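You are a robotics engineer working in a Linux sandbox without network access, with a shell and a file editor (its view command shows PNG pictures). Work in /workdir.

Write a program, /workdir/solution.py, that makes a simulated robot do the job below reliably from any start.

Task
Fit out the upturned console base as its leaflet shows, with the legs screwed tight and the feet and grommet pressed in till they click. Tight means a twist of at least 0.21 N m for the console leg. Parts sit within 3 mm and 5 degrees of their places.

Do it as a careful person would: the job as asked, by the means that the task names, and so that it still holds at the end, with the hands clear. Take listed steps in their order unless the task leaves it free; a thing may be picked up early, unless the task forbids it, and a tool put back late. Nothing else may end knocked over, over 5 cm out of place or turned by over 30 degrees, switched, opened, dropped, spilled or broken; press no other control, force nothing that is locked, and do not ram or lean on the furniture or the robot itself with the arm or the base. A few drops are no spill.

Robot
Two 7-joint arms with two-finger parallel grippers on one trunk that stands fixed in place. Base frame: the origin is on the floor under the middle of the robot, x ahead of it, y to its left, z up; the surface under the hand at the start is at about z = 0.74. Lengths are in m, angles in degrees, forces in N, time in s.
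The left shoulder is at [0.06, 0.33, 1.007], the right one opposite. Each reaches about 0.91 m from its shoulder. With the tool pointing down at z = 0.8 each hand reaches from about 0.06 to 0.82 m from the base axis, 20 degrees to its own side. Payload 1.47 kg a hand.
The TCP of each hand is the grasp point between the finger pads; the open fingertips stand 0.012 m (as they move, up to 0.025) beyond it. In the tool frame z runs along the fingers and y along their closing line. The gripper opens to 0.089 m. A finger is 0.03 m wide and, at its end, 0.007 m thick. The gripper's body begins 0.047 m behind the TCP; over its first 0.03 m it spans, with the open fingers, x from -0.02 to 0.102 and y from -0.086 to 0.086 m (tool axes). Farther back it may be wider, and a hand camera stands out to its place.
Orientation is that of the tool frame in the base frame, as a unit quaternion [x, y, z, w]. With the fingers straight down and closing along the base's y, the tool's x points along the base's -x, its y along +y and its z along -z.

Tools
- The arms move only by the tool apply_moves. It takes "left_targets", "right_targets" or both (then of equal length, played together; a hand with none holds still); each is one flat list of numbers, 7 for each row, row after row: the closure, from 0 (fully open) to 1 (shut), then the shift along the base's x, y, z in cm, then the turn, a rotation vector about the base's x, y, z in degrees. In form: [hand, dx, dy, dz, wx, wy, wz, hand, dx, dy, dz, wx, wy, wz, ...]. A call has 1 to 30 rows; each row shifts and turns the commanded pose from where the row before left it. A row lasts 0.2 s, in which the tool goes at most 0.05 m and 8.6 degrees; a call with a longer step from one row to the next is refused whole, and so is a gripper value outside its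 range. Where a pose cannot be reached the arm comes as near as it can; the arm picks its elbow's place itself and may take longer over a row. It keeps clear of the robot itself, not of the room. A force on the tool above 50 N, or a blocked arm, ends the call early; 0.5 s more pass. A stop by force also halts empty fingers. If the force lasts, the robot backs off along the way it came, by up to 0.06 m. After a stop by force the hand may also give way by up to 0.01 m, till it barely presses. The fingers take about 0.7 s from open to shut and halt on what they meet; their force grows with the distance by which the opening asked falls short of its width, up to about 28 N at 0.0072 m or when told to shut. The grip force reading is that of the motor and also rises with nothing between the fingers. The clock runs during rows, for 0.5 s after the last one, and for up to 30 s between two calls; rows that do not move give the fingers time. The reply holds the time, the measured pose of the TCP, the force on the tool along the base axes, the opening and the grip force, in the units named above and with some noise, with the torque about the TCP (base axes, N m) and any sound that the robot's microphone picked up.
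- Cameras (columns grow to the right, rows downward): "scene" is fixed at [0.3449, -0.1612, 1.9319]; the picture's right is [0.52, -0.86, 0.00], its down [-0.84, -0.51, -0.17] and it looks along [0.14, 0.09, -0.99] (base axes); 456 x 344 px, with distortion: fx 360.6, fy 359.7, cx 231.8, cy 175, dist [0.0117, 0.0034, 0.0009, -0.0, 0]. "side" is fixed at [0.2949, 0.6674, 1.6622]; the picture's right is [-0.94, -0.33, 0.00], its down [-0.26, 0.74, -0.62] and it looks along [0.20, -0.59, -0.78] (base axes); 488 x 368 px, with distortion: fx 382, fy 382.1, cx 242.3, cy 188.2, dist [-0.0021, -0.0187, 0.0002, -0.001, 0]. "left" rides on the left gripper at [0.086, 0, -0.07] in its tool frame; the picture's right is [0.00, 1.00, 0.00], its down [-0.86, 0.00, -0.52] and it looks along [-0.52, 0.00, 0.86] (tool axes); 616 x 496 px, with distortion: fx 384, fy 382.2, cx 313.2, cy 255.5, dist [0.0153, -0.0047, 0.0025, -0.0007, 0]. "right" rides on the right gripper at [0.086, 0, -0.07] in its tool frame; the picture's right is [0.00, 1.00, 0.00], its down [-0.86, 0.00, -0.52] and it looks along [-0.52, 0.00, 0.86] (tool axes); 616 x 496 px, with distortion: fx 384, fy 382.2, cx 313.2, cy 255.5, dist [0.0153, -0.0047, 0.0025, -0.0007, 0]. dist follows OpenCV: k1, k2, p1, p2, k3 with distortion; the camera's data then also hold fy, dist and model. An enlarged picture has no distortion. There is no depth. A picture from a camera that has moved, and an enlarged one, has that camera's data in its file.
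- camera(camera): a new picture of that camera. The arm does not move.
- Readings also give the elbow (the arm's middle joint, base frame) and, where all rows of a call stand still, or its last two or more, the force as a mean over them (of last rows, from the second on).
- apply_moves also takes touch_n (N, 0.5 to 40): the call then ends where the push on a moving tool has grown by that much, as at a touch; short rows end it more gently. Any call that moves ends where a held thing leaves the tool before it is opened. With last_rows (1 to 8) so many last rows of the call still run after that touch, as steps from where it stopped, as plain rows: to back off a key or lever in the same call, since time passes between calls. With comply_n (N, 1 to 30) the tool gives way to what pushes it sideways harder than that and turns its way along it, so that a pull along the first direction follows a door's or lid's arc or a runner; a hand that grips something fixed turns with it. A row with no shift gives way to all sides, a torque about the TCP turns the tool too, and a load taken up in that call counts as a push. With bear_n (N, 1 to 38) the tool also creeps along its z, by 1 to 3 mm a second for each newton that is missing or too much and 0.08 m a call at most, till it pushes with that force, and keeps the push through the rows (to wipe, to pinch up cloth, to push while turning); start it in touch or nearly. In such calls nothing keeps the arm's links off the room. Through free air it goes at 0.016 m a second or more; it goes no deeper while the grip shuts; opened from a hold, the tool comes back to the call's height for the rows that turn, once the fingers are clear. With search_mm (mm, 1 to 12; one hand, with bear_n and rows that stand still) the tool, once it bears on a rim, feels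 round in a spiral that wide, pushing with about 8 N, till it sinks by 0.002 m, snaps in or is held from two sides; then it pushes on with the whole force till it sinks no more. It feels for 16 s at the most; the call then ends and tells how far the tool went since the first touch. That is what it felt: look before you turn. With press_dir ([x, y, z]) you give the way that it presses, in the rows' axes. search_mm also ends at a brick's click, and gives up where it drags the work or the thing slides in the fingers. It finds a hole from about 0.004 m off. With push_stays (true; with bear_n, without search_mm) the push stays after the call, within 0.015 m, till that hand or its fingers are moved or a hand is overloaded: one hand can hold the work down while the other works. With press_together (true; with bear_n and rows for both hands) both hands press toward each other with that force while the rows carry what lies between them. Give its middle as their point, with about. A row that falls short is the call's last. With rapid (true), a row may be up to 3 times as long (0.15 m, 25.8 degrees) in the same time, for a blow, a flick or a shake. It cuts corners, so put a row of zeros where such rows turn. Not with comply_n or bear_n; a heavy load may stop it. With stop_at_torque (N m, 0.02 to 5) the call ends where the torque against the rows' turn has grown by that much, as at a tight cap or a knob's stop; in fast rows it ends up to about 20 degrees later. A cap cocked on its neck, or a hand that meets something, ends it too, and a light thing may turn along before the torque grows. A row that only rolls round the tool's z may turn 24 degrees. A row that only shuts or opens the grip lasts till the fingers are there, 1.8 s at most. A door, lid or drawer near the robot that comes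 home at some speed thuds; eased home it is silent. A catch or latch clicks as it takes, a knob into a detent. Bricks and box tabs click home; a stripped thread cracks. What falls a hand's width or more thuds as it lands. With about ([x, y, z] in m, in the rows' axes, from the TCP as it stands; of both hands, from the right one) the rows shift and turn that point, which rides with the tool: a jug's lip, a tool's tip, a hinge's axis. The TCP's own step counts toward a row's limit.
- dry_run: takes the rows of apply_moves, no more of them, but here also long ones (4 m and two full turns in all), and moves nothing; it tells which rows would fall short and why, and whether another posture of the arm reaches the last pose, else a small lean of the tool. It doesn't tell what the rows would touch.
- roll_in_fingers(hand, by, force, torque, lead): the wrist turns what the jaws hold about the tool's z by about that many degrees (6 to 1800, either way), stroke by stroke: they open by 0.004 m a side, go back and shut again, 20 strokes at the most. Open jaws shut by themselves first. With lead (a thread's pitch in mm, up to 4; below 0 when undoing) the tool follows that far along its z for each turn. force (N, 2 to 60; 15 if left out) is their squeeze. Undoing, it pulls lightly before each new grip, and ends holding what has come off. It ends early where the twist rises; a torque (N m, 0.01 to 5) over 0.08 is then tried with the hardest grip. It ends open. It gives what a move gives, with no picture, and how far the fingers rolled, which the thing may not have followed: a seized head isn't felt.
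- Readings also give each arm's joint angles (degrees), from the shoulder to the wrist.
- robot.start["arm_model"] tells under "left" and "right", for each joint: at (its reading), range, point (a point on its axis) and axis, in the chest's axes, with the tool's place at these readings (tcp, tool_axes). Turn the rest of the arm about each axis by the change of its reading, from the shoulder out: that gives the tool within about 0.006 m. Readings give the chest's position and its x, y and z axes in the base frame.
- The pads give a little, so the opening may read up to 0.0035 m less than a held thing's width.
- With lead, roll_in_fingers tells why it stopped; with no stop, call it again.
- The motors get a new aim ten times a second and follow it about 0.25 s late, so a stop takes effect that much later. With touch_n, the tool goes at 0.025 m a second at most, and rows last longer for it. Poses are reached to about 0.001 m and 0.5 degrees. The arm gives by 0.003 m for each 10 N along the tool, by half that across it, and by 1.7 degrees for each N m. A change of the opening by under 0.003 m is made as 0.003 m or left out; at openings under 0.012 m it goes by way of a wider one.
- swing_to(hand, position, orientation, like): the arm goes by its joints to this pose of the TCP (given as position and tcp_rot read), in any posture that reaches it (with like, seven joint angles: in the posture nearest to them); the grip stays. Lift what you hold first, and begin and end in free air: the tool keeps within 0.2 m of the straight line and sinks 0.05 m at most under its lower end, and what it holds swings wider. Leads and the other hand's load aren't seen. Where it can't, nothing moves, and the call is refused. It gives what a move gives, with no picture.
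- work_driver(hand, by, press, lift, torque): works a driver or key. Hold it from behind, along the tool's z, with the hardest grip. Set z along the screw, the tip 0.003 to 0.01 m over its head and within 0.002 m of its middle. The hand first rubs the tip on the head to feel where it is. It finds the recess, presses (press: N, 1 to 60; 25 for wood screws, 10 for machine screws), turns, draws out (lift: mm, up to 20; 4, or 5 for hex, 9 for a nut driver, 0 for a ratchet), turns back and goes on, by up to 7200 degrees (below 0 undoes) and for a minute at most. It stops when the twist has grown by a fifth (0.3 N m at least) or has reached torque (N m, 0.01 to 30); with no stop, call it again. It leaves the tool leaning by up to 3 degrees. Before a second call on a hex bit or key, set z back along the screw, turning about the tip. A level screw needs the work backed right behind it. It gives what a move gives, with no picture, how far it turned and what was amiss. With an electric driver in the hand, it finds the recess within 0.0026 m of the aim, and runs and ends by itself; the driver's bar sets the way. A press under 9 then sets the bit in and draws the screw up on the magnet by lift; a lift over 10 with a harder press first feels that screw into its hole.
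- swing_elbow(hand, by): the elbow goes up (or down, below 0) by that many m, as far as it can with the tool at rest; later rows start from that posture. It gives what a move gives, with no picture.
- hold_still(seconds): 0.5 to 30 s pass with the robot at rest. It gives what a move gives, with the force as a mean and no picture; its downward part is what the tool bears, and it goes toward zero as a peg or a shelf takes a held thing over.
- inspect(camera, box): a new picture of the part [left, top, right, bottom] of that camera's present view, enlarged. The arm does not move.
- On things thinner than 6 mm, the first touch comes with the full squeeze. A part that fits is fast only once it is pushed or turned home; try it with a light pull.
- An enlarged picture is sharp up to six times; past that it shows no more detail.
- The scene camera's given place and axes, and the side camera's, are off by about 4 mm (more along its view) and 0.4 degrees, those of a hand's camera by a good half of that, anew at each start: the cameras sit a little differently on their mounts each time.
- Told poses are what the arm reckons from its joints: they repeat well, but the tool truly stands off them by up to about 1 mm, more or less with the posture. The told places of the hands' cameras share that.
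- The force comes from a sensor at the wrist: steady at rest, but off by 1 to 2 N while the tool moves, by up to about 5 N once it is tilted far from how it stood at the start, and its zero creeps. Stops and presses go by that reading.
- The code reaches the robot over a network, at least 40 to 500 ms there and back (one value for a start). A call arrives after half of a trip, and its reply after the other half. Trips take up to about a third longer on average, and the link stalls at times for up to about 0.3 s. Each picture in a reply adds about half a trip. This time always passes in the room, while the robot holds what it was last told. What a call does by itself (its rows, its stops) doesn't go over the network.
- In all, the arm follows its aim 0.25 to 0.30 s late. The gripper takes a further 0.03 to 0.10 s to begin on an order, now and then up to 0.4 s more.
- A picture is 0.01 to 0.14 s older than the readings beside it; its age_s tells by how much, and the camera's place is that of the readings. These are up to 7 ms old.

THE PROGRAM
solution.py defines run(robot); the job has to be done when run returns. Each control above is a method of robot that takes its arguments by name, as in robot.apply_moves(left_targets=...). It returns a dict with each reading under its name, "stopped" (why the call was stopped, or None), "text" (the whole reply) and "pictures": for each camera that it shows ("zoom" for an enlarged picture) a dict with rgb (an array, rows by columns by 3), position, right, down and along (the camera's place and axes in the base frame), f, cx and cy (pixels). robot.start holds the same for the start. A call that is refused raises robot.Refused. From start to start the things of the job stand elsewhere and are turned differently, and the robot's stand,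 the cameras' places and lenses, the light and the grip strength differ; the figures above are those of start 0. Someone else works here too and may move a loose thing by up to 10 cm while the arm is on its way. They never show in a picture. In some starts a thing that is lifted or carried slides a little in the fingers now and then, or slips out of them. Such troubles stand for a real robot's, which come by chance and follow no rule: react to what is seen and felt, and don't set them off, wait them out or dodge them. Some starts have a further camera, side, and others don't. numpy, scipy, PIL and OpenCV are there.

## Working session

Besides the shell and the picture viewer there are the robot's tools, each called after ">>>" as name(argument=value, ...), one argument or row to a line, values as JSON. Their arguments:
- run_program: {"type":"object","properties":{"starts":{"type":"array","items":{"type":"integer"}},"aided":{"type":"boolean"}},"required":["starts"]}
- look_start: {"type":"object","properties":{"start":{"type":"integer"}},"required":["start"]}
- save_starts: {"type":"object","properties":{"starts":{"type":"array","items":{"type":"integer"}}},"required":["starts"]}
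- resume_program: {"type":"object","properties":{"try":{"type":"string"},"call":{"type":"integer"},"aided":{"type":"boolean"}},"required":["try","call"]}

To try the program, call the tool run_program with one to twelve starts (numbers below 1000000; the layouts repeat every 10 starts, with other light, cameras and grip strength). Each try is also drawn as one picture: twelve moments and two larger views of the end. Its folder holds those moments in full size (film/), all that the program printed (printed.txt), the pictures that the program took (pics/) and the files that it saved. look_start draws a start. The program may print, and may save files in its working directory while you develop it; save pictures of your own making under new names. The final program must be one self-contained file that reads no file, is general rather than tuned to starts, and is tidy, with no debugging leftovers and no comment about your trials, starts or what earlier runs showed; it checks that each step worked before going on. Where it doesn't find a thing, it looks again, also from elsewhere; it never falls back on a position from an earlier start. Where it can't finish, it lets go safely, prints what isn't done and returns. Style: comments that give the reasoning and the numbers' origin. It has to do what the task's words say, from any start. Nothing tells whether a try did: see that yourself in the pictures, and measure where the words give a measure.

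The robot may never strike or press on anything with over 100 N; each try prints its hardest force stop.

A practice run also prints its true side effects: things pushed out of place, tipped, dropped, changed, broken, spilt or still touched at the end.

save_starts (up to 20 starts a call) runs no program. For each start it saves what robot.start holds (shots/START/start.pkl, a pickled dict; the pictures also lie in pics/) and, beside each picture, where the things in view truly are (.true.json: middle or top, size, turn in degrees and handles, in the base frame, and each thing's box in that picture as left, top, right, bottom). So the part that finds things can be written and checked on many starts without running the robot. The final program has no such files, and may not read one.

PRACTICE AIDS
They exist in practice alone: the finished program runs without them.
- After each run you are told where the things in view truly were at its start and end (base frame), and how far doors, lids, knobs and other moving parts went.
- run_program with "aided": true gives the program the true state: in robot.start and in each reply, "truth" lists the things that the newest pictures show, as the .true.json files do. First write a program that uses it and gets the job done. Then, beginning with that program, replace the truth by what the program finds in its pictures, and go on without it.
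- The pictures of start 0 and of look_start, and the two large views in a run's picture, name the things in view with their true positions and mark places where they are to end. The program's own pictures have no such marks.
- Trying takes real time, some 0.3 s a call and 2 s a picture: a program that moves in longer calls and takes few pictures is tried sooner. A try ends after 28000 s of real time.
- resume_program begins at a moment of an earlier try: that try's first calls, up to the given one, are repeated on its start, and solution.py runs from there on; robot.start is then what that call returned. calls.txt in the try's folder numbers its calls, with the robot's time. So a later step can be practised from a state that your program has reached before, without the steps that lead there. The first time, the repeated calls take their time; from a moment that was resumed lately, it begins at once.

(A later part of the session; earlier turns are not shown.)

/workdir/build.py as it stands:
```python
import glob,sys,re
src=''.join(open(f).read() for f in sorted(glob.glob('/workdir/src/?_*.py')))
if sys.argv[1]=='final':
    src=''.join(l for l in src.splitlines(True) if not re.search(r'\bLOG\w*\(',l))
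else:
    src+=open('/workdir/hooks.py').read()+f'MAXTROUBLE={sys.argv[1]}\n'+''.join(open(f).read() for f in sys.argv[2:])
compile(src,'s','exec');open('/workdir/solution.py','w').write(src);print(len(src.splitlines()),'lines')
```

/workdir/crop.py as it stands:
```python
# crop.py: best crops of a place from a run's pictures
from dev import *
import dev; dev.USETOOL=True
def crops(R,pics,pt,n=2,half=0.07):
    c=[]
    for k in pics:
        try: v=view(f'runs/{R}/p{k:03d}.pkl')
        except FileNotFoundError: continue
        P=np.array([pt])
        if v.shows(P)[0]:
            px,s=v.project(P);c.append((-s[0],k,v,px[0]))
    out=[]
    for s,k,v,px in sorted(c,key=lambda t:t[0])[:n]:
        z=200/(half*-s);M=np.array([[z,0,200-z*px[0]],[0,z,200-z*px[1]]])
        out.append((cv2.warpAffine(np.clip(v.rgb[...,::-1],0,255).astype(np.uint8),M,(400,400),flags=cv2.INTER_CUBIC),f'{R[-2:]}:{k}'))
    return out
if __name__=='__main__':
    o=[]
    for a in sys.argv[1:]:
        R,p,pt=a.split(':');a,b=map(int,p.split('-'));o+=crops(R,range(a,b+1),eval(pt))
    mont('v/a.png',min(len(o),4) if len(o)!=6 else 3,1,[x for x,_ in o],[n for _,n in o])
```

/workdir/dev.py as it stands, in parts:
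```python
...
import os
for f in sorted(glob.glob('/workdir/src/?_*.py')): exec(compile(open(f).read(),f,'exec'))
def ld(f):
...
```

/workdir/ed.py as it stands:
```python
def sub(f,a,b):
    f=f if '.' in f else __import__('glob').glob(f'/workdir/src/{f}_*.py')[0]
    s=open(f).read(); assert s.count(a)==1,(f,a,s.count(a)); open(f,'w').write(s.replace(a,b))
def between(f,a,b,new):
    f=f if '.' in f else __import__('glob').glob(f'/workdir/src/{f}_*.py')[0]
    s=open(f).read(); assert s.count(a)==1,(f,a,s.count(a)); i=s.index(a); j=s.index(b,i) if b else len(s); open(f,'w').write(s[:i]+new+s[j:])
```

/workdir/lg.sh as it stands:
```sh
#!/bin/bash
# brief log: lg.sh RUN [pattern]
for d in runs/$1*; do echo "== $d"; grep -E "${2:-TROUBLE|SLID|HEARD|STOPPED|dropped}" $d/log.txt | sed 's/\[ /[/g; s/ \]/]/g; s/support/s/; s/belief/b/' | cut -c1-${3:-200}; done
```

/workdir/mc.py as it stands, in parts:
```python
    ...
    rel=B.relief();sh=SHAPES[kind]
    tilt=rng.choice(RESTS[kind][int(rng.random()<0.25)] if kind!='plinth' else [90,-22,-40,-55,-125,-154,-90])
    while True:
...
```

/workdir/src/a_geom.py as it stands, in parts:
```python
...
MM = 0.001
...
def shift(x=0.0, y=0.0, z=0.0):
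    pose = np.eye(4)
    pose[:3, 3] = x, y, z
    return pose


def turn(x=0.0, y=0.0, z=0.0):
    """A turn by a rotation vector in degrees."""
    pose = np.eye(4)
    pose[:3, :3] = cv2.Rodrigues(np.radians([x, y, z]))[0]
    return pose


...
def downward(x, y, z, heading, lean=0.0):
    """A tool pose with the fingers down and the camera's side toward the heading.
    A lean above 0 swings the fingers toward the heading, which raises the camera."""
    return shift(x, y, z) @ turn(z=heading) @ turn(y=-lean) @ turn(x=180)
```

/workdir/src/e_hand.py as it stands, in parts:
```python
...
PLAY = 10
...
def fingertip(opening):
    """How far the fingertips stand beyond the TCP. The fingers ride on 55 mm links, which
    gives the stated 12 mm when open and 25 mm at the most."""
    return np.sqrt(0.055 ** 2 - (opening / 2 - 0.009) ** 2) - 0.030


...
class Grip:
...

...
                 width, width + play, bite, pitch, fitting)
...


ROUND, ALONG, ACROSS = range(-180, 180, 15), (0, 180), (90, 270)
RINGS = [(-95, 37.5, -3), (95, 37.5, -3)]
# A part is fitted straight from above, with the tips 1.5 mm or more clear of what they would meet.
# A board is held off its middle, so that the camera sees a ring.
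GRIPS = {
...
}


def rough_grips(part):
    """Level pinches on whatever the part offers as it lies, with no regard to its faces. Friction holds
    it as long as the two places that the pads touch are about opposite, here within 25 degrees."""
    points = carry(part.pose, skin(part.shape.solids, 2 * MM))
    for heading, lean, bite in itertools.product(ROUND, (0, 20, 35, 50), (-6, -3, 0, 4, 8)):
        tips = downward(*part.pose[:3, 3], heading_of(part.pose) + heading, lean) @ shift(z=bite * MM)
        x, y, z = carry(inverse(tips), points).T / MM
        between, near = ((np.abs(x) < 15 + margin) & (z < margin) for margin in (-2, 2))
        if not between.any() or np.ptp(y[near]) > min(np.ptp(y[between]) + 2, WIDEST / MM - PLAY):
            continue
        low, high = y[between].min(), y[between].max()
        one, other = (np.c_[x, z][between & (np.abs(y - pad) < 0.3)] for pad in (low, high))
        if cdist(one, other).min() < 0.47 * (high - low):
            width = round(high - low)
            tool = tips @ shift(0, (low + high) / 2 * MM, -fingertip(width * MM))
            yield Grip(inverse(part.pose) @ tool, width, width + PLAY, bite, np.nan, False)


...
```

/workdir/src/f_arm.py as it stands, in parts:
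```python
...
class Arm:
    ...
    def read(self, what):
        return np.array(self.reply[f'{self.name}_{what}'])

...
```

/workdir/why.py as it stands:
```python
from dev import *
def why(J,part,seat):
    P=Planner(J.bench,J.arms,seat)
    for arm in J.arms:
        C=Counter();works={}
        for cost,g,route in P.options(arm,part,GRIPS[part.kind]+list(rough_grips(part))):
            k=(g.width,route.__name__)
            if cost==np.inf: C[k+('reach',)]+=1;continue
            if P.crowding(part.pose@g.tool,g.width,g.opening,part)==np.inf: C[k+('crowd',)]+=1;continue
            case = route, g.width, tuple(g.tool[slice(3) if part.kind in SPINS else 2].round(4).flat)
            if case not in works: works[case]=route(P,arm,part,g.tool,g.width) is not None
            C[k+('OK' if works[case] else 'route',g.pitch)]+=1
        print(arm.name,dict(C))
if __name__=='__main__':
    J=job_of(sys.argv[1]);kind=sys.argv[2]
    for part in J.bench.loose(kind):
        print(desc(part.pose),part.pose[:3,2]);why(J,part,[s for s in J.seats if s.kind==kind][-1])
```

```bash
cd /workdir; python - <<'E'
from ed import *
between('e',"ROUND, ALONG, ACROSS =","def rough_grips",
'''def pinches(width, places, headings, pitches, bites, rolls=(0,), fitting=False):
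    """All grips of these choices, in mm and degrees, each with a narrow and a wide way in."""
    return [Grip(downward(*np.multiply(place, MM), heading, pitch) @ turn(z=roll) @ shift(z=bite * MM - fingertip(width * MM)),
                 width, width + play, bite, pitch, fitting)
            for place, heading, pitch, bite, roll in itertools.product(places, headings, pitches, bites, rolls)
            for play in (PLAY, 2 * PLAY) if bite > 0 or 30 <= abs(pitch) <= 150]


ROUND, ALONG, ACROSS = range(-180, 180, 15), (0, 180), (90, 270)
RINGS = [(-95, 37.5, -3), (95, 37.5, -3)]
# A part is fitted straight from above, with the tips 1.5 mm or more clear of what they would meet.
# A board is held off its middle, so that the camera sees a ring.
GRIPS = {
    'grommet': (pinches(44, [(0, 0, 6.5)], ROUND, [0], [2.5], fitting=True)
                + pinches(44, [(0, 0, 6.5)], ROUND, ROUND, [3, 7, 12])
                + pinches(36, [(0, 0, -4)], ROUND, [180], [4])
                + pinches(36, [(0, 0, -4)], ROUND, [-165, 165], [1])),
    'plate': (pinches(28, [(0, 0, 6)], ROUND, [0], [3], fitting=True)
              + pinches(38, [(0, 0, -1)], ALONG, ROUND, [-8, -6, -4, -2, 0, 3, 6, 10])
              + pinches(62, [(0, 0, -1)], ACROSS, ROUND, [-8, -6, -4, -2, 0, 3, 6, 10])),
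    'leg': (pinches(32, [(0, 0, 18)], ROUND, [0], [4, 8, 13], fitting=True)
            + pinches(32, [(0, 0, 14), (0, 0, 3), (0, 0, -12)], ROUND, ROUND, [3, 7, 12])),
    'plinth': (pinches(12, [(30, 0, 20)], [0], [0], [8, 14], fitting=True)
               + pinches(12, [(-30, 0, 20)], [180], [0], [8, 14], fitting=True)
               + pinches(12, [(-30, 0, 20), (30, 0, 20)], ALONG, [-20, 0, 20], [8])
               + pinches(12, [(-30, 0, -20), (30, 0, -20)], ALONG, [180], [4, 12])
               + pinches(41, RINGS, [90], range(-135, 0, 15), [7, 12])
               + pinches(41, RINGS, [270], range(15, 136, 15), [7, 12])
               + pinches(62, [(-40, 0, 0), (40, 0, 0)], [90], [-90, 90], [3, 9], rolls=[-90, 90])),
    'foot': (pinches(42, [(0, 0, 5)], ROUND, [0], [2.5, 4, 8, 12], fitting=True)
             + pinches(42, [(0, 0, 5)], ROUND, ROUND, [3, 7, 12])
             + pinches(16, [(0, 0, -6)], ROUND, [180], [3])),
}


''')
import re,glob
for f in glob.glob('src/?_*.py')+['why.py']:
    s=open(f).read();open(f,'w').write(re.sub(r'grips_for\(([\w.]+)\)',r'GRIPS[\1]',s))
sub('mc.py',"[0,90,90,90,90,70,110,-22,-154,-90,180]","[90,-22,-40,-55,-125,-154,-90]")
E
(timeout 500 python mc.py 11 90 plinth > v/m1.txt 2>&1 &) ; timeout 560 python c6.py runs/006_start{20,21,22,23,4,25,6,27,8,29} 2>&1 | grep -v -E "^found|dropped" | cut -c1-200 | tail -22; cat v/m1.txt | sed "s/np.str_('plinth'), //g" | cut -c1-420
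```

```text
runs/006_start20 15 time 1.0 4.4 wall -0.5332
   gro 0.73 2.1mm 0d | leg 0.59 1.2mm 0d | leg 0.62 1.0mm 0d | leg 0.64 2.3mm 0d | leg 0.58 2.7mm 0d | foo 0.74 1.7mm 0d | foo 0.71 1.6mm 0d | foo 0.74 2.0mm 0d | foo 0.78 1.8mm 0d | pla 0.76 2.0mm 0d
runs/006_start21 15 time 0.9 4.4 wall -0.5327
   gro 0.78 1.6mm 0d | leg 0.69 2.0mm 0d | leg 0.64 0.7mm 0d | leg 0.63 2.1mm 0d | leg 0.65 2.7mm 0d | foo 0.75 1.8mm 0d | foo 0.76 1.4mm 0d | foo 0.75 1.9mm 0d | foo 0.77 1.5mm 0d | pla 0.72 1.7mm 0d
runs/006_start22 15 time 0.8 4.3 wall -0.5333
   gro 0.69 1.4mm 0d | leg 0.67 1.8mm 0d | leg 0.65 1.4mm 0d | leg 0.66 2.5mm 0d | leg 0.53 2.1mm 0d | foo 0.75 2.0mm 0d | foo 0.76 1.2mm 0d | foo 0.82 2.0mm 0d | foo 0.75 1.1mm 0d | pla 0.74 1.8mm 0d
runs/006_start23 15 time 0.8 3.9 wall -0.5301
   gro 0.78 1.3mm 0d | leg 0.66 1.0mm 0d | leg 0.65 0.3mm 0d | leg 0.64 1.4mm 0d | leg 0.59 1.6mm 0d | foo 0.78 2.0mm 0d | foo 0.81 1.1mm 0d | foo 0.77 1.6mm 0d | foo 0.78 1.5mm 0d | pla 0.73 0.7mm 0d
runs/006_start4 15 time 0.9 6.5 wall -0.5315
   gro 0.73 1.6mm 0d | leg 0.71 1.7mm 0d | leg 0.68 1.2mm 0d | leg 0.63 1.7mm 0d | leg 0.66 1.7mm 0d | foo 0.76 0.3mm 7d | foo 0.75 1.2mm 0d | foo 0.77 0.2mm 0d | foo 0.78 1.2mm 0d | pla 0.77 0.6mm 0d
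runs/006_start25 15 time 1.1 3.8 wall -0.5318
   gro 0.76 1.3mm 0d | leg 0.70 1.3mm 0d | leg 0.64 1.5mm 0d | leg 0.71 1.7mm 0d | leg 0.68 1.4mm 0d | foo 0.76 1.8mm 0d | foo 0.77 2.3mm 0d | foo 0.83 1.4mm 0d | foo 0.78 1.9mm 0d | pla 0.75 1.9mm 0d
runs/006_start6 15 time 0.9 5.4 wall -0.5331
   gro 0.78 1.0mm -0d | leg 0.62 0.8mm 0d | leg 0.66 0.9mm 0d | leg 0.66 1.6mm 0d | leg 0.64 2.0mm 0d | foo 0.77 1.1mm 0d | foo 0.77 0.7mm 0d | foo 0.77 0.1mm 0d | foo 0.76 0.8mm 0d | pla 0.74 1.0mm 0
runs/006_start27 15 time 0.8 4.1 wall -0.5322
   gro 0.70 1.6mm 0d | leg 0.66 0.7mm 0d | leg 0.75 1.5mm 0d | leg 0.66 0.7mm 0d | leg 0.71 2.4mm 0d | foo 0.77 1.6mm 0d | foo 0.85 1.6mm 0d | foo 0.77 1.8mm 0d | foo 0.73 0.7mm 0d | pla 0.77 1.2mm 0d
runs/006_start8 15 time 0.9 4.5 wall -0.5317
   gro 0.80 1.0mm 0d | leg 0.67 0.8mm 0d | leg 0.70 0.5mm 0d | leg 0.70 0.6mm 0d | leg 0.68 1.2mm 0d | foo 0.78 0.5mm 0d | foo 0.78 0.6mm 0d | foo 0.82 0.4mm 0d | foo 0.77 0.7mm 0d | pla 0.76 0.3mm 0d
runs/006_start29 15 time 0.9 4.3 wall -0.533
   gro 0.78 1.7mm 0d | leg 0.63 0.6mm 0d | leg 0.64 1.2mm 0d | leg 0.64 0.4mm 0d | leg 0.62 2.1mm 0d | foo 0.75 0.6mm 0d | foo 0.75 2.6mm 0d | foo 0.77 1.0mm 0d | foo 0.78 0.7mm 0d | pla 0.71 1.9mm 0d
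7 start42 near plinth [ 579.56 -314.4   800.8 ] head -7.4 tilt 125.0 ['FAIL'] 0s
11 start45 far plinth [762.14 -94.34 770.93] head -91.4 tilt 22.0 ['FAIL'] 0s
19 start45 far plinth [594.37 271.87 795.35] head 50.5 tilt 40.0 ['FAIL'] 0s
20 start42 far plinth [ 381.64 -457.93  771.13] head 80.4 tilt 22.0 ['FAIL'] 0s
30 start47 far plinth [ 616.89 -295.39  795.35] head -90.4 tilt 40.0 ['FAIL'] 0s
38 start41 far plinth [327.2  210.87 770.53] head -135.6 tilt 154.0 ['FAIL'] 0s
39 start46 far plinth [507.05 403.44 800.4 ] head 86.3 tilt 125.0 ['aside57', 'aside57', 'aside57', 'aside57', 'FAIL'] 2s
44 start46 far plinth [ 598.75 -346.92  803.84] head -6.3 tilt 55.0 ['FAIL'] 0s
52 start46 near plinth [ 501.04 -369.38  783.15] head -166.3 tilt 40.0 ['FAIL'] 0s
55 start30 far plinth [721.55 155.17 792.14] head -102.1 tilt 55.0 ['FAIL'] 0s
61 start43 near plinth [ 651.43 -447.1   792.49] head 21.7 tilt 55.0 ['FAIL'] 0s
68 start46 far plinth [ 635.61 -300.73  800.4 ] head -147.0 tilt 125.0 ['FAIL'] 0s
81 start44 near plinth [ 408.93 -372.86  783.4 ] head 105.4 tilt 40.0 ['FAIL'] 0s
87 start43 near plinth [ 497.44 -344.81  801.05] head 76.3 tilt 125.0 ['aside57', 'aside57', 'aside57', 'aside57', 'FAIL'] 2s
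[((-154, 'FAIL'), 1), ((-154, 'ok'), 9), ((-125, 'FAIL'), 4), ((-125, 'aside'), 1), ((-125, 'ok'), 7), ((-90, 'ok'), 14), ((-55, 'FAIL'), 3), ((-55, 'aside'), 1), ((-55, 'ok'), 8), ((-40, 'FAIL'), 4), ((-40, 'ok'), 9), ((-22, 'FAIL'), 2), ((-22, 'ok'), 16), ((90, 'ok'), 11)]
```

```bash
cd /workdir; python build.py 14; df -h . | tail -1; du -sh runs
```

```text
1586 lines
/dev/vda        252G  5.2G   76G   7% /
3.8G	runs
```

>>> run_program(
  starts=[60,61,62,63,64,65,66,67,68,69],
)

```text
start 60: the program ran to its end; ended at 1437 s after 741 calls; force stops 0; side effects: none; picture: runs/026_start60/film.png
truly, at the start (base frame, m): leg plate middle [0.319, 0.116, 0.751], turned -22.0 degrees; leg plate middle [0.434, -0.078, 0.751], turned -14.0 degrees; leg plate middle [0.742, 0.159, 0.751], turned 166.0 degrees; leg plate middle [0.51, -0.35, 0.755], turned -90.0 degrees; plinth board middle [0.62, 0.416, 0.775], turned 180.0 degrees; plinth board middle [0.62, -0.456, 0.775], turned 0.0 degrees; console leg middle [0.429, -0.002, 0.756], turned -127.0 degrees; glide foot middle [0.764, 0.285, 0.751], turned -63.0 degrees; console leg middle [0.38, -0.454, 0.756], turned 41.0 degrees; glide foot middle [0.414, -0.197, 0.751], turned -173.0 degrees; console leg middle [0.721, 0.056, 0.756], turned -125.0 degrees; glide foot middle [0.325, 0.042, 0.751], turned 126.0 degrees; console leg middle [0.811, -0.275, 0.756], turned -156.0 degrees; glide foot middle [0.324, -0.21, 0.751], turned -179.0 degrees; cable grommet middle [0.743, -0.362, 0.751], turned -119.0 degrees; console base middle [0.585, -0.02, 0.773], turned -90.0 degrees
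truly, at the end (base frame, m): leg plate middle [0.54, -0.115, 0.773], turned -90.0 degrees; leg plate middle [0.629, 0.075, 0.773], turned 90.0 degrees; leg plate middle [0.539, 0.075, 0.773], turned 90.0 degrees; leg plate middle [0.63, -0.115, 0.773], turned -90.0 degrees; plinth board middle [0.528, -0.02, 0.801], turned -90.0 degrees; plinth board middle [0.641, -0.019, 0.801], turned 90.0 degrees; console leg middle [0.54, -0.115, 0.814], turned 28.0 degrees; glide foot middle [0.54, 0.075, 0.845], turned -99.0 degrees; console leg middle [0.63, 0.075, 0.814], turned -115.0 degrees; glide foot middle [0.54, -0.115, 0.845], turned -144.0 degrees; console leg middle [0.54, 0.075, 0.814], turned -121.0 degrees; glide foot middle [0.63, 0.075, 0.845], turned 96.0 degrees; console leg middle [0.63, -0.115, 0.814], turned 77.0 degrees; glide foot middle [0.63, -0.115, 0.845], turned 167.0 degrees; cable grommet middle [0.585, -0.02, 0.768], turned -82.0 degrees
The console base is fitted out.

start 61: the program ran to its end; ended at 1752 s after 868 calls; force stops 0; side effects: none; picture: runs/026_start61/film.png
truly, at the start (base frame, m): leg plate middle [0.348, 0.201, 0.751], turned 55.0 degrees; leg plate middle [0.762, -0.243, 0.751], turned 132.0 degrees; leg plate middle [0.408, -0.114, 0.751], turned 36.0 degrees; leg plate middle [0.877, -0.39, 0.751], turned 136.0 degrees; plinth board middle [0.62, 0.316, 0.775], turned 180.0 degrees; plinth board middle [0.62, -0.556, 0.775], turned 0.0 degrees; console leg middle [0.613, 0.249, 0.768], turned -172.0 degrees; glide foot middle [0.391, 0.086, 0.751], turned 155.0 degrees; console leg middle [0.768, -0.14, 0.756], turned 117.0 degrees; glide foot middle [0.38, -0.247, 0.751], turned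 -48.0 degrees; console leg middle [0.44, 0.009, 0.756], turned -82.0 degrees; glide foot middle [0.735, 0.096, 0.751], turned -85.0 degrees; console leg middle [0.611, -0.408, 0.768], turned -26.0 degrees; glide foot middle [0.452, -0.398, 0.751], turned -142.0 degrees; cable grommet middle [0.745, -0.38, 0.754], turned -90.0 degrees; console base middle [0.585, -0.12, 0.773], turned -90.0 degrees
truly, at the end (base frame, m): leg plate middle [0.629, -0.025, 0.773], turned 90.0 degrees; leg plate middle [0.54, -0.215, 0.773], turned 90.0 degrees; leg plate middle [0.63, -0.215, 0.773], turned 90.0 degrees; leg plate middle [0.54, -0.025, 0.773], turned 90.0 degrees; plinth board middle [0.528, -0.12, 0.801], turned -90.0 degrees; plinth board middle [0.642, -0.12, 0.801], turned 90.0 degrees; console leg middle [0.54, -0.215, 0.814], turned -76.0 degrees; glide foot middle [0.54, -0.215, 0.845], turned 113.0 degrees; console leg middle [0.63, -0.215, 0.814], turned 25.0 degrees; glide foot middle [0.63, -0.215, 0.845], turned -71.0 degrees; console leg middle [0.54, -0.025, 0.814], turned 94.0 degrees; glide foot middle [0.63, -0.025, 0.845], turned -172.0 degrees; console leg middle [0.63, -0.025, 0.814], turned -119.0 degrees; glide foot middle [0.54, -0.025, 0.845], turned -103.0 degrees; cable grommet middle [0.585, -0.12, 0.768], turned -36.0 degrees; console base middle [0.585, -0.12, 0.773], turned -90.0 degrees
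The console base is fitted out.

start 62: the program ran to its end; ended at 1722 s after 891 calls; force stops 0; side effects: none; picture: runs/026_start62/film.png
truly, at the start (base frame, m): leg plate middle [0.371, 0.295, 0.751], turned -149.0 degrees; leg plate middle [0.404, -0.231, 0.751], turned 87.0 degrees; leg plate middle [0.719, 0.205, 0.753], turned -178.0 degrees; leg plate middle [0.442, -0.467, 0.75], turned 19.0 degrees; plinth board middle [0.62, 0.316, 0.775], turned 180.0 degrees; plinth board middle [0.62, -0.556, 0.775], turned 0.0 degrees; console leg middle [0.786, 0.109, 0.756], turned 9.0 degrees; glide foot middle [0.397, -0.064, 0.751], turned -2.0 degrees; console leg middle [0.745, -0.482, 0.756], turned 16.0 degrees; glide foot middle [0.763, -0.161, 0.751], turned 2.0 degrees; console leg middle [0.719, 0.048, 0.756], turned 71.0 degrees; glide foot middle [0.358, 0.16, 0.751], turned -49.0 degrees; console leg middle [0.618, -0.369, 0.768], turned -153.0 degrees; glide foot middle [0.587, -0.45, 0.753], turned -90.0 degrees; cable grommet middle [0.772, -0.308, 0.751], turned -33.0 degrees; console base middle [0.585, -0.12, 0.773], turned -90.0 degrees
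truly, at the end (base frame, m): leg plate middle [0.63, -0.025, 0.773], turned -90.0 degrees; leg plate middle [0.63, -0.214, 0.773], turned 90.0 degrees; leg plate middle [0.54, -0.025, 0.773], turned 91.0 degrees; leg plate middle [0.54, -0.215, 0.773], turned -90.0 degrees; plinth board middle [0.529, -0.12, 0.801], turned -90.0 degrees; plinth board middle [0.642, -0.119, 0.801], turned 90.0 degrees; console leg middle [0.54, -0.215, 0.814], turned -75.0 degrees; glide foot middle [0.63, -0.215, 0.845], turned -46.0 degrees; console leg middle [0.63, -0.025, 0.814], turned -121.0 degrees; glide foot middle [0.54, -0.025, 0.845], turned -107.0 degrees; console leg middle [0.54, -0.025, 0.814], turned -125.0 degrees; glide foot middle [0.63, -0.025, 0.845], turned -51.0 degrees; console leg middle [0.63, -0.215, 0.814], turned 58.0 degrees; glide foot middle [0.54, -0.215, 0.845], turned -63.0 degrees; cable grommet middle [0.585, -0.12, 0.768], turned 85.0 degrees; console base middle [0.585, -0.12, 0.773], turned -90.0 degrees
near left foot: the foot is no longer where it was
The console base is fitted out.

start 63: the program ran to its end; ended at 1735 s after 914 calls; force stops 0; side effects: none; picture: runs/026_start63/film.png
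truly, at the start (base frame, m): leg plate middle [0.351, 0.117, 0.751], turned 32.0 degrees; leg plate middle [0.454, -0.205, 0.751], turned 31.0 degrees; leg plate middle [0.403, 0.248, 0.751], turned -150.0 degrees; leg plate middle [0.51, -0.35, 0.755], turned -90.0 degrees; plinth board middle [0.62, 0.416, 0.775], turned 180.0 degrees; plinth board middle [0.62, -0.456, 0.775], turned 0.0 degrees; console leg middle [0.76, 0.251, 0.756], turned -166.0 degrees; glide foot middle [0.587, 0.21, 0.753], turned -90.0 degrees; console leg middle [0.415, -0.332, 0.756], turned 80.0 degrees; glide foot middle [0.371, 0.009, 0.751], turned -48.0 degrees; console leg middle [0.661, 0.262, 0.768], turned -119.0 degrees; glide foot middle [0.746, 0.163, 0.751], turned 116.0 degrees; console leg middle [0.736, -0.199, 0.756], turned 128.0 degrees; glide foot middle [0.805, -0.353, 0.751], turned 42.0 degrees; cable grommet middle [0.774, -0.079, 0.751], turned 125.0 degrees; console base middle [0.585, -0.02, 0.773], turned -90.0 degrees
truly, at the end (base frame, m): leg plate middle [0.629, 0.075, 0.773], turned -90.0 degrees; leg plate middle [0.54, 0.075, 0.773], turned -90.0 degrees; leg plate middle [0.54, -0.115, 0.773], turned -90.0 degrees; leg plate middle [0.63, -0.115, 0.773], turned -89.0 degrees; plinth board middle [0.528, -0.021, 0.801], turned -90.0 degrees; plinth board middle [0.641, -0.019, 0.801], turned 90.0 degrees; console leg middle [0.63, 0.075, 0.814], turned -84.0 degrees; glide foot middle [0.63, 0.075, 0.845], turned -109.0 degrees; console leg middle [0.63, -0.115, 0.814], turned 56.0 degrees; glide foot middle [0.63, -0.115, 0.845], turned -86.0 degrees; console leg middle [0.54, -0.115, 0.814], turned 31.0 degrees; glide foot middle [0.54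, -0.115, 0.845], turned 88.0 degrees; console leg middle [0.54, 0.075, 0.814], turned -125.0 degrees; glide foot middle [0.54, 0.075, 0.845], turned 94.0 degrees; cable grommet middle [0.585, -0.02, 0.768], turned 23.0 degrees
far right leg: the leg is no longer where it was
The console base is fitted out.

start 64: the program ran to its end; ended at 2130 s after 1025 calls; force stops 0; side effects: none; picture: runs/026_start64/film.png
truly, at the start (base frame, m): leg plate middle [0.453, 0.181, 0.75], turned 98.0 degrees; leg plate middle [0.348, -0.338, 0.751], turned 2.0 degrees; leg plate middle [0.458, 0.302, 0.752], turned 63.0 degrees; leg plate middle [0.51, -0.35, 0.755], turned -90.0 degrees; plinth board middle [0.62, 0.416, 0.775], turned 180.0 degrees; plinth board middle [0.62, -0.456, 0.775], turned 0.0 degrees; console leg middle [0.605, 0.231, 0.768], turned -9.0 degrees; glide foot middle [0.405, 0.028, 0.751], turned -12.0 degrees; console leg middle [0.431, -0.243, 0.756], turned -108.0 degrees; glide foot middle [0.405, -0.097, 0.751], turned -170.0 degrees; console leg middle [0.661, 0.245, 0.768], turned 80.0 degrees; glide foot middle [0.749, 0.068, 0.751], turned 127.0 degrees; console leg middle [0.622, -0.199, 0.768], turned -84.0 degrees; glide foot middle [0.803, -0.339, 0.751], turned -4.0 degrees; cable grommet middle [0.74, -0.06, 0.751], turned -72.0 degrees; console base middle [0.585, -0.02, 0.773], turned -90.0 degrees
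truly, at the end (base frame, m): leg plate middle [0.63, 0.076, 0.773], turned 91.0 degrees; leg plate middle [0.54, -0.115, 0.773], turned 90.0 degrees; leg plate middle [0.54, 0.075, 0.773], turned 90.0 degrees; leg plate middle [0.63, -0.115, 0.773], turned -89.0 degrees; plinth board middle [0.528, -0.021, 0.801], turned -90.0 degrees; plinth board middle [0.642, -0.019, 0.801], turned 90.0 degrees; console leg middle [0.63, 0.075, 0.814], turned -67.0 degrees; glide foot middle [0.63, -0.115, 0.845], turned -51.0 degrees; console leg middle [0.54, -0.115, 0.814], turned -13.0 degrees; glide foot middle [0.63, 0.075, 0.845], turned -148.0 degrees; console leg middle [0.54, 0.075, 0.814], turned -1.0 degrees; glide foot middle [0.54, -0.115, 0.845], turned -43.0 degrees; console leg middle [0.63, -0.115, 0.814], turned -54.0 degrees; glide foot middle [0.54, 0.075, 0.845], turned 73.0 degrees; cable grommet middle [0.585, -0.02, 0.768], turned -57.0 degrees
near left leg: the leg slipped out of the left hand
far right foot: the foot is no longer where it was
The console base is fitted out.

start 65: the program ran to its end; ended at 1560 s after 786 calls; force stops 0; side effects: none; picture: runs/026_start65/film.png
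truly, at the start (base frame, m): leg plate middle [0.418, -0.073, 0.751], turned 98.0 degrees; leg plate middle [0.324, -0.187, 0.751], turned 146.0 degrees; leg plate middle [0.346, 0.216, 0.751], turned 98.0 degrees; leg plate middle [0.456, -0.214, 0.751], turned 94.0 degrees; plinth board middle [0.62, 0.416, 0.775], turned 180.0 degrees; plinth board middle [0.62, -0.456, 0.775], turned 0.0 degrees; console leg middle [0.763, 0.255, 0.756], turned -110.0 degrees; glide foot middle [0.587, 0.21, 0.753], turned -90.0 degrees; console leg middle [0.567, -0.313, 0.768], turned -156.0 degrees; glide foot middle [0.397, 0.014, 0.751], turned -70.0 degrees; console leg middle [0.781, 0.144, 0.756], turned 90.0 degrees; glide foot middle [0.417, 0.267, 0.751], turned -66.0 degrees; console leg middle [0.833, -0.299, 0.756], turned 138.0 degrees; glide foot middle [0.814, -0.409, 0.751], turned -154.0 degrees; cable grommet middle [0.731, -0.15, 0.751], turned -66.0 degrees; console base middle [0.585, -0.02, 0.773], turned -90.0 degrees
truly, at the end (base frame, m): leg plate middle [0.63, 0.075, 0.773], turned 90.0 degrees; leg plate middle [0.63, -0.115, 0.773], turned 90.0 degrees; leg plate middle [0.54, -0.115, 0.773], turned 90.0 degrees; leg plate middle [0.54, 0.075, 0.773], turned 91.0 degrees; plinth board middle [0.528, -0.019, 0.801], turned -90.0 degrees; plinth board middle [0.64, -0.02, 0.801], turned 90.0 degrees; console leg middle [0.63, -0.115, 0.814], turned 29.0 degrees; glide foot middle [0.63, 0.075, 0.845], turned -104.0 degrees; console leg middle [0.63, 0.075, 0.814], turned -30.0 degrees; glide foot middle [0.63, -0.115, 0.845], turned -118.0 degrees; console leg middle [0.54, 0.075, 0.814], turned -46.0 degrees; glide foot middle [0.54,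 -0.115, 0.845], turned -97.0 degrees; console leg middle [0.54, -0.115, 0.814], turned -31.0 degrees; glide foot middle [0.54, 0.075, 0.845], turned -110.0 degrees; cable grommet middle [0.585, -0.02, 0.768], turned -39.0 degrees
The console base is fitted out.

start 66: the program ran to its end; ended at 937 s after 665 calls; force stops 0; side effects: none; picture: runs/026_start66/film.png
truly, at the start (base frame, m): leg plate middle [0.447, 0.238, 0.751], turned 38.0 degrees; leg plate middle [0.819, -0.308, 0.751], turned 180.0 degrees; leg plate middle [0.756, 0.227, 0.751], turned 149.0 degrees; leg plate middle [0.51, -0.3, 0.755], turned -90.0 degrees; plinth board middle [0.526, 0.457, 0.771], turned 6.0 degrees; plinth board middle [0.62, -0.406, 0.775], turned 0.0 degrees; console leg middle [0.433, 0.061, 0.756], turned -19.0 degrees; glide foot middle [0.369, 0.223, 0.751], turned -161.0 degrees; console leg middle [0.514, -0.183, 0.768], turned -173.0 degrees; glide foot middle [0.412, -0.163, 0.751], turned -112.0 degrees; console leg middle [0.569, 0.231, 0.768], turned -95.0 degrees; glide foot middle [0.735, 0.317, 0.751], turned -177.0 degrees; console leg middle [0.63, -0.213, 0.768], turned -145.0 degrees; glide foot middle [0.342, -0.303, 0.751], turned 23.0 degrees; cable grommet middle [0.743, -0.179, 0.752], turned -139.0 degrees; console base middle [0.585, 0.03, 0.773], turned -90.0 degrees
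truly, at the end (base frame, m): leg plate middle [0.629, 0.125, 0.773], turned -89.0 degrees; leg plate middle [0.712, -0.04, 0.75], turned -86.0 degrees; leg plate middle [0.54, -0.066, 0.773], turned 91.0 degrees; leg plate middle [0.63, -0.066, 0.773], turned -90.0 degrees; plinth board middle [0.526, 0.457, 0.771], turned 6.0 degrees; plinth board middle [0.62, -0.406, 0.775], turned 0.0 degrees; console leg middle [0.433, 0.061, 0.756], turned -19.0 degrees; glide foot middle [0.369, 0.223, 0.751], turned -161.0 degrees; console leg middle [0.514, -0.183, 0.768], turned -173.0 degrees; glide foot middle [0.412, -0.163, 0.751], turned -112.0 degrees; console leg middle [0.569, 0.231, 0.768], turned -95.0 degrees; glide foot middle [0.735, 0.317, 0.751], turned -177.0 degrees; console leg middle [0.63, -0.213, 0.768], turned -145.0 degrees; glide foot middle [0.342, -0.303, 0.751], turned 23.0 degrees; cable grommet middle [0.585, 0.03, 0.768], turned -135.0 degrees
near left plate: the plate slipped out of the right hand
near left plate: no plate is in reach
near left plate: no plate is in reach
near left plate: no plate is in reach
near left plate: no plate is in reach
near left plate: no plate is in reach
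Not done: near left plate, far right leg, near right leg, far left leg, near left leg, far plinth, near plinth, far right foot, near right foot, far left foot, near left foot

start 67: the program ran to its end; ended at 1744 s after 960 calls; force stops 0; side effects: none; picture: runs/026_start67/film.png
truly, at the start (base frame, m): leg plate middle [0.436, 0.303, 0.751], turned -43.0 degrees; leg plate middle [0.51, -0.25, 0.755], turned -90.0 degrees; leg plate middle [0.44, 0.034, 0.751], turned 125.0 degrees; leg plate middle [0.417, -0.196, 0.751], turned 40.0 degrees; plinth board middle [0.62, 0.416, 0.775], turned 180.0 degrees; plinth board middle [0.62, -0.456, 0.775], turned 0.0 degrees; console leg middle [0.527, 0.233, 0.768], turned 152.0 degrees; glide foot middle [0.555, 0.156, 0.753], turned 94.0 degrees; console leg middle [0.426, -0.334, 0.756], turned 153.0 degrees; glide foot middle [0.783, -0.378, 0.751], turned -145.0 degrees; console leg middle [0.73, 0.316, 0.756], turned 2.0 degrees; glide foot middle [0.587, 0.31, 0.753], turned -90.0 degrees; console leg middle [0.623, -0.266, 0.768], turned 120.0 degrees; glide foot middle [0.84, -0.268, 0.751], turned 12.0 degrees; cable grommet middle [0.756, 0.127, 0.751], turned 36.0 degrees; console base middle [0.585, -0.02, 0.773], turned -90.0 degrees
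truly, at the end (base frame, m): leg plate middle [0.54, -0.115, 0.773], turned -90.0 degrees; leg plate middle [0.63, 0.075, 0.773], turned -91.0 degrees; leg plate middle [0.54, 0.075, 0.773], turned 90.0 degrees; leg plate middle [0.63, -0.115, 0.773], turned 90.0 degrees; plinth board middle [0.528, -0.02, 0.801], turned -90.0 degrees; plinth board middle [0.641, -0.02, 0.801], turned 90.0 degrees; console leg middle [0.63, 0.075, 0.814], turned 17.0 degrees; glide foot middle [0.63, 0.075, 0.845], turned -18.0 degrees; console leg middle [0.54, -0.115, 0.814], turned -134.0 degrees; glide foot middle [0.63, -0.115, 0.845], turned 57.0 degrees; console leg middle [0.54, 0.075, 0.814], turned 30.0 degrees; glide foot middle [0.54, -0.115, 0.845], turned -135.0 degrees; console leg middle [0.63, -0.115, 0.814], turned 63.0 degrees; glide foot middle [0.54, 0.075, 0.845], turned 42.0 degrees; cable grommet middle [0.585, -0.02, 0.768], turned 7.0 degrees
near left plate: the fingers did not close squarely on the plate
The console base is fitted out.

start 68: the program ran to its end; ended at 2025 s after 1058 calls; force stops 0; side effects: none; picture: runs/026_start68/film.png
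truly, at the start (base frame, m): leg plate middle [0.32, 0.134, 0.751], turned 73.0 degrees; leg plate middle [0.752, -0.038, 0.751], turned 65.0 degrees; leg plate middle [0.747, 0.183, 0.751], turned -178.0 degrees; leg plate middle [0.393, -0.151, 0.751], turned -163.0 degrees; plinth board middle [0.725, 0.397, 0.771], turned -164.0 degrees; plinth board middle [0.686, -0.46, 0.771], turned -173.0 degrees; console leg middle [0.64, 0.252, 0.768], turned 93.0 degrees; glide foot middle [0.394, -0.002, 0.751], turned -58.0 degrees; console leg middle [0.513, -0.33, 0.768], turned 120.0 degrees; glide foot middle [0.424, -0.485, 0.751], turned -108.0 degrees; console leg middle [0.534, 0.262, 0.768], turned 129.0 degrees; glide foot middle [0.819, 0.245, 0.751], turned -177.0 degrees; console leg middle [0.562, -0.278, 0.768], turned 171.0 degrees; glide foot middle [0.338, -0.277, 0.751], turned -25.0 degrees; cable grommet middle [0.796, -0.356, 0.751], turned 57.0 degrees; console base middle [0.585, -0.02, 0.773], turned -90.0 degrees
truly, at the end (base frame, m): leg plate middle [0.54, -0.115, 0.773], turned 91.0 degrees; leg plate middle [0.539, 0.075, 0.773], turned -90.0 degrees; leg plate middle [0.629, 0.075, 0.773], turned 90.0 degrees; leg plate middle [0.63, -0.115, 0.773], turned -91.0 degrees; plinth board middle [0.528, -0.02, 0.801], turned -90.0 degrees; plinth board middle [0.642, -0.02, 0.801], turned 90.0 degrees; console leg middle [0.54, 0.075, 0.814], turned 50.0 degrees; glide foot middle [0.54, -0.115, 0.845], turned 75.0 degrees; console leg middle [0.54, -0.115, 0.814], turned -38.0 degrees; glide foot middle [0.63, 0.075, 0.845], turned -94.0 degrees; console leg middle [0.63, 0.075, 0.814], turned 29.0 degrees; glide foot middle [0.54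, 0.075, 0.845], turned -59.0 degrees; console leg middle [0.63, -0.115, 0.814], turned 109.0 degrees; glide foot middle [0.63, -0.115, 0.845], turned -18.0 degrees; cable grommet middle [0.585, -0.02, 0.768], turned 165.0 degrees
near right foot: the foot is no longer where it was
near right foot: the foot has turned too far in the fingers
The console base is fitted out.

start 69: the program ran to its end; ended at 1680 s after 904 calls; force stops 0; side effects: none; picture: runs/026_start69/film.png
truly, at the start (base frame, m): leg plate middle [0.338, 0.053, 0.751], turned -32.0 degrees; leg plate middle [0.366, -0.367, 0.751], turned -54.0 degrees; leg plate middle [0.74, 0.101, 0.751], turned 70.0 degrees; leg plate middle [0.755, -0.19, 0.751], turned 10.0 degrees; plinth board middle [0.62, 0.416, 0.775], turned 180.0 degrees; plinth board middle [0.62, -0.456, 0.775], turned 0.0 degrees; console leg middle [0.744, -0.009, 0.756], turned -51.0 degrees; glide foot middle [0.761, 0.265, 0.751], turned 0.0 degrees; console leg middle [0.574, -0.268, 0.768], turned -49.0 degrees; glide foot middle [0.335, -0.184, 0.751], turned 42.0 degrees; console leg middle [0.577, 0.275, 0.768], turned 36.0 degrees; glide foot middle [0.387, 0.186, 0.751], turned -50.0 degrees; console leg middle [0.413, -0.196, 0.756], turned -76.0 degrees; glide foot middle [0.385, -0.037, 0.751], turned -67.0 degrees; cable grommet middle [0.814, -0.299, 0.751], turned 11.0 degrees; console base middle [0.585, -0.02, 0.773], turned -90.0 degrees
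truly, at the end (base frame, m): leg plate middle [0.539, -0.115, 0.773], turned -90.0 degrees; leg plate middle [0.63, -0.115, 0.773], turned 91.0 degrees; leg plate middle [0.539, 0.075, 0.773], turned -90.0 degrees; leg plate middle [0.629, 0.075, 0.773], turned 90.0 degrees; plinth board middle [0.528, -0.02, 0.801], turned -90.0 degrees; plinth board middle [0.642, -0.02, 0.801], turned 90.0 degrees; console leg middle [0.54, 0.075, 0.814], turned 156.0 degrees; glide foot middle [0.54, 0.075, 0.845], turned -64.0 degrees; console leg middle [0.54, -0.115, 0.814], turned 90.0 degrees; glide foot middle [0.63, -0.116, 0.845], turned 34.0 degrees; console leg middle [0.63, -0.116, 0.814], turned 28.0 degrees; glide foot middle [0.54, -0.115, 0.845], turned -73.0 degrees; console leg middle [0.63, 0.074, 0.814], turned -32.0 degrees; glide foot middle [0.63, 0.074, 0.845], turned -36.0 degrees; cable grommet middle [0.585, -0.021, 0.768], turned -53.0 degrees
far left leg: the leg is no longer where it was
The console base is fitted out.
```

```bash
cd /workdir; ./lg.sh 026
```

```text
== runs/026_start60
458s c337 p55 SLID [3.8 0.5 15.8][-0. -5.3 0.1] s 0.69
464s c343 p56 SLID [-5. 0.2 3.9][-0.1 4.9 -2.4] s 0.85
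== runs/026_start61
== runs/026_start62
1565s c773 p113 TROUBLE the foot is no longer where it was < persist fill deliver pick_up study
== runs/026_start63
477s c338 p54 TROUBLE the leg is no longer where it was < persist fill deliver pick_up study
1440s c721 p112 SLID [-0.4 -0.3 -1.][0. 2. -0.] s 0.86
== runs/026_start64
1248s c547 p84 STOPPED stopped (left hand): the held thing left the tool; the commanded pose is now the measured one
1248s c547 p84 TROUBLE the leg slipped out of the left hand < persist fill deliver set_down bring travel swing swing swing_to call
1692s c761 p119 TROUBLE the foot is no longer where it was < persist fill deliver pick_up study
== runs/026_start65
== runs/026_start66
433s c290 p46 STOPPED stopped (right hand): the held thing left the tool; the commanded pose is now the measured one
433s c290 p46 TROUBLE the plate slipped out of the right hand < persist fill deliver set_down bring travel swing swing_to call
528s c365 p59 TROUBLE no plate is in reach < persist fill deliver pick_up choose
626s c439 p72 TROUBLE no plate is in reach < persist fill deliver pick_up choose
724s c513 p85 TROUBLE no plate is in reach < persist fill deliver pick_up choose
824s c587 p98 TROUBLE no plate is in reach < persist fill deliver pick_up choose
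924s c661 p111 TROUBLE no plate is in reach < persist fill deliver pick_up choose
== runs/026_start67
423s c317 p49 TROUBLE the fingers did not close squarely on the plate < persist fill deliver pick_up close_on
1177s c634 p97 SLID [1. 1. 2.][-0. -0.6 -0.2] s 0.90
== runs/026_start68
1492s c694 p107 TROUBLE the foot is no longer where it was < persist fill deliver pick_up study
1614s c786 p124 SLID [-1.8 0.1 0.8][0. -18. 0.] s 0.85
1624s c794 p125 TROUBLE the foot has turned too far in the fingers < persist fill deliver insert
== runs/026_start69
906s c490 p76 TROUBLE the leg is no longer where it was < persist fill deliver pick_up study
1207s c644 p102 SLID [-0.5 0.2 -0.8][0. 1.9 -0.6] s 0.90
```

```bash
cd /workdir; grep -E "found plate" runs/026_start66/log.txt | tail -2; python why.py runs/026_start66/state365.gz plate | cut -c1-900; python crop.py 026_start66:47-59:0.712,-0.04,0.75; for a in "60 p5[2-7]" "67 p4[7-9]" "68 p12[2-5]"; do set -- $a; grep -E " $2 " runs/026_start$1/log.txt | cut -c1-170; echo; done
```

```text
824s c587 p98 found plate 0.73 [711.4 -40.1 749.6] h94.2 t21.0
924s c661 p111 found plate 0.74 [711.5 -40.4 749.6] h94.5 t21.3
[711.54 -39.88 749.69] head 94.9 tilt 21.3 [-0.36 -0.02  0.93]
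left {(28, 'into_seat', 'crowd'): 44, (28, 'onto_bench', 'crowd'): 44, (28, 'aside', 'crowd'): 45, (28, 'into_seat', 'reach'): 4, (28, 'onto_bench', 'reach'): 4, (28, 'aside', 'reach'): 4, (38, 'onto_bench', 'crowd'): 124, (38, 'aside', 'crowd'): 124, (38, 'onto_bench', 'reach'): 104, (38, 'aside', 'reach'): 104, (62, 'onto_bench', 'crowd'): 56, (62, 'aside', 'crowd'): 66, (62, 'onto_bench', 'reach'): 108, (62, 'aside', 'reach'): 163, (62, 'into_other_hand', 'reach'): 32, (34, 'aside', 'reach'): 2, (36, 'aside', 'reach'): 6, (37, 'aside', 'reach'): 11, (36, 'aside', 'crowd'): 2, (37, 'aside', 'crowd'): 9, (35, 'aside', 'crowd'): 1, (39, 'aside', 'reach'): 4, (40, 'aside', 'reach'): 6, (40, 'aside', 'crowd'): 2, (41, 'aside', 'crowd'): 1, (43, 'aside', 'crowd'): 1, (47, 'aside', 'crowd'): 4, (48, 'aside', 'crowd'): 3, (49, 'aside', 'reach'): 2, (70, 'aside', 'reach'): 16, (52, 'aside', 'c
right {(28, 'into_seat', 'crowd'): 42, (28, 'onto_bench', 'crowd'): 42, (28, 'aside', 'crowd'): 43, (28, 'into_seat', 'reach'): 6, (28, 'onto_bench', 'reach'): 6, (28, 'aside', 'reach'): 6, (38, 'onto_bench', 'reach'): 64, (38, 'aside', 'reach'): 64, (38, 'onto_bench', 'crowd'): 164, (38, 'aside', 'crowd'): 164, (62, 'onto_bench', 'crowd'): 68, (62, 'aside', 'crowd'): 82, (62, 'onto_bench', 'reach'): 96, (62, 'aside', 'reach'): 147, (62, 'into_other_hand', 'reach'): 32, (34, 'aside', 'reach'): 2, (36, 'aside', 'reach'): 6, (37, 'aside', 'reach'): 11, (35, 'aside', 'reach'): 1, (39, 'aside', 'reach'): 4, (40, 'aside', 'reach'): 6, (41, 'aside', 'reach'): 1, (43, 'aside', 'reach'): 1, (47, 'aside', 'crowd'): 7, (48, 'aside', 'crowd'): 5, (47, 'aside', 'reach'): 1, (48, 'aside', 'reach'): 1, (49, 'aside', 'reach'): 2, (70, 'aside', 'crowd'): 10, (52, 'aside', 'crowd'): 6, (50, 'aside', 'cro
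428s c317 p52 hold [0.1 0.1 0.7][0. 0. 0.] support 0.83
433s c319 p52 set down [ 0.1 -0.6 0. ][0.1 0.3 0.1] True
435s c321 p52 choose far right leg right [ 400. -340. 770.3] h-30.0 t0.0 into_seat cost -1.9 w32/52 bite13 pitch0 lean0 slope0 h0 1
446s c328 p53 study [ 398.6 -341.8 770.4] h-30.5 t0.1 support 0.84 belief 0.73
449s c331 p54 study [ 398.5 -341.7 770.2] h-30.7 t0.0 support 0.84 belief 0.71
449s c331 p54 choose far right leg right [ 398.5 -341.7 770.2] h133.3 t0.0 into_seat cost -1.9 w32/52 bite13 pitch0 lean0 slope0 h-2 1
455s c334 p54 grip 31.6 [ 0.1 0. -0.5][-0. 0. 0.] [-0.1 0.5 -0.2]
458s c337 p55 hold [0.4 0.4 0. ][-0. 0. -0.2] support 0.32
458s c337 p55 SLID [ 3.8 0.5 15.8][-0. -5.3 0.1] support 0.69
464s c343 p56 hold [-0.1 0.2 0. ][-0. 0. 0.1] support 0.70
464s c343 p56 SLID [-5. 0.2 3.9][-0.1 4.9 -2.4] support 0.85
468s c345 p56 insert [0. 1.2 5.7][-0.1 0.2 0.2] [-0.3 0.1 -0.3] []
534s c348 p56 screw 900.0 7 None []
581s c349 p56 screw 539.0 6 the twist at the wrist rose to the torque asked for []
584s c352 p57 seat [0.3 1.2 0.5][-0. -0. 0.1] support 0.90
584s c352 p57 DONE far right leg
584s c352 p57 choose near right leg left [430. -2.9 755.3] h-36.8 t90.0 onto_bench cost 8.3 w32/52 bite7 pitch60 lean30 slope0 h-127 1

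401s c301 p47 seat [ 0.2 0.7 -0.7][-0.2 -0.1 -0.7] support 0.81
401s c301 p47 DONE far left plate
401s c301 p47 choose near left plate left [440.5 33.4 750.4] h125.4 t0.0 into_seat cost 0.4 w28/48 bite3 pitch0 lean0 slope0 h-10 3
414s c310 p48 study [439. 34.1 748.7] h125.2 t0.1 support 0.83 belief 0.90
416s c313 p49 study [439.5 33.9 750.2] h125.4 t0.8 support 0.83 belief 0.89
416s c313 p49 choose near left plate left [439.5 33.9 750.4] h125.4 t0.0 into_seat cost 0.5 w28/48 bite3 pitch0 lean0 slope0 h-10 1
422s c316 p49 grip 0.0 [-0.1 0.1 0.1][ 0.2 -0.2 0.2] [0. 0. 0.]
423s c317 p49 TROUBLE the fingers did not close squarely on the plate < persist fill deliver pick_up close_on

1601s c777 p122 study [380.4 -88. 753.2] h171.0 t12.1 support 0.79 belief 0.89
1604s c780 p123 study [380.4 -88.1 753.6] h171.1 t16.5 support 0.78 belief 0.84
1604s c780 p123 choose near right foot right [380.4 -88.1 753.6] h174.1 t16.5 into_seat cost -0.8 w42/62 bite12 pitch0 lean17 slope0 h84 1
1611s c783 p123 grip 41.7 [-0. -0.6 -0.7][-0.1 0.1 -0.2] [ 0.4 -0.6 0.2]
1614s c786 p124 hold [-1. 0. -0.5][ 0. -0. 0.] support 0.55
1614s c786 p124 SLID [-1.8 0.1 0.8][ 0. -18. 0.] support 0.85
1622s c793 p125 hold [ 0.1 0.1 -0.1][0. 0. 1.2] support 0.85
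1624s c794 p125 TROUBLE the foot has turned too far in the fingers < persist fill deliver insert
```

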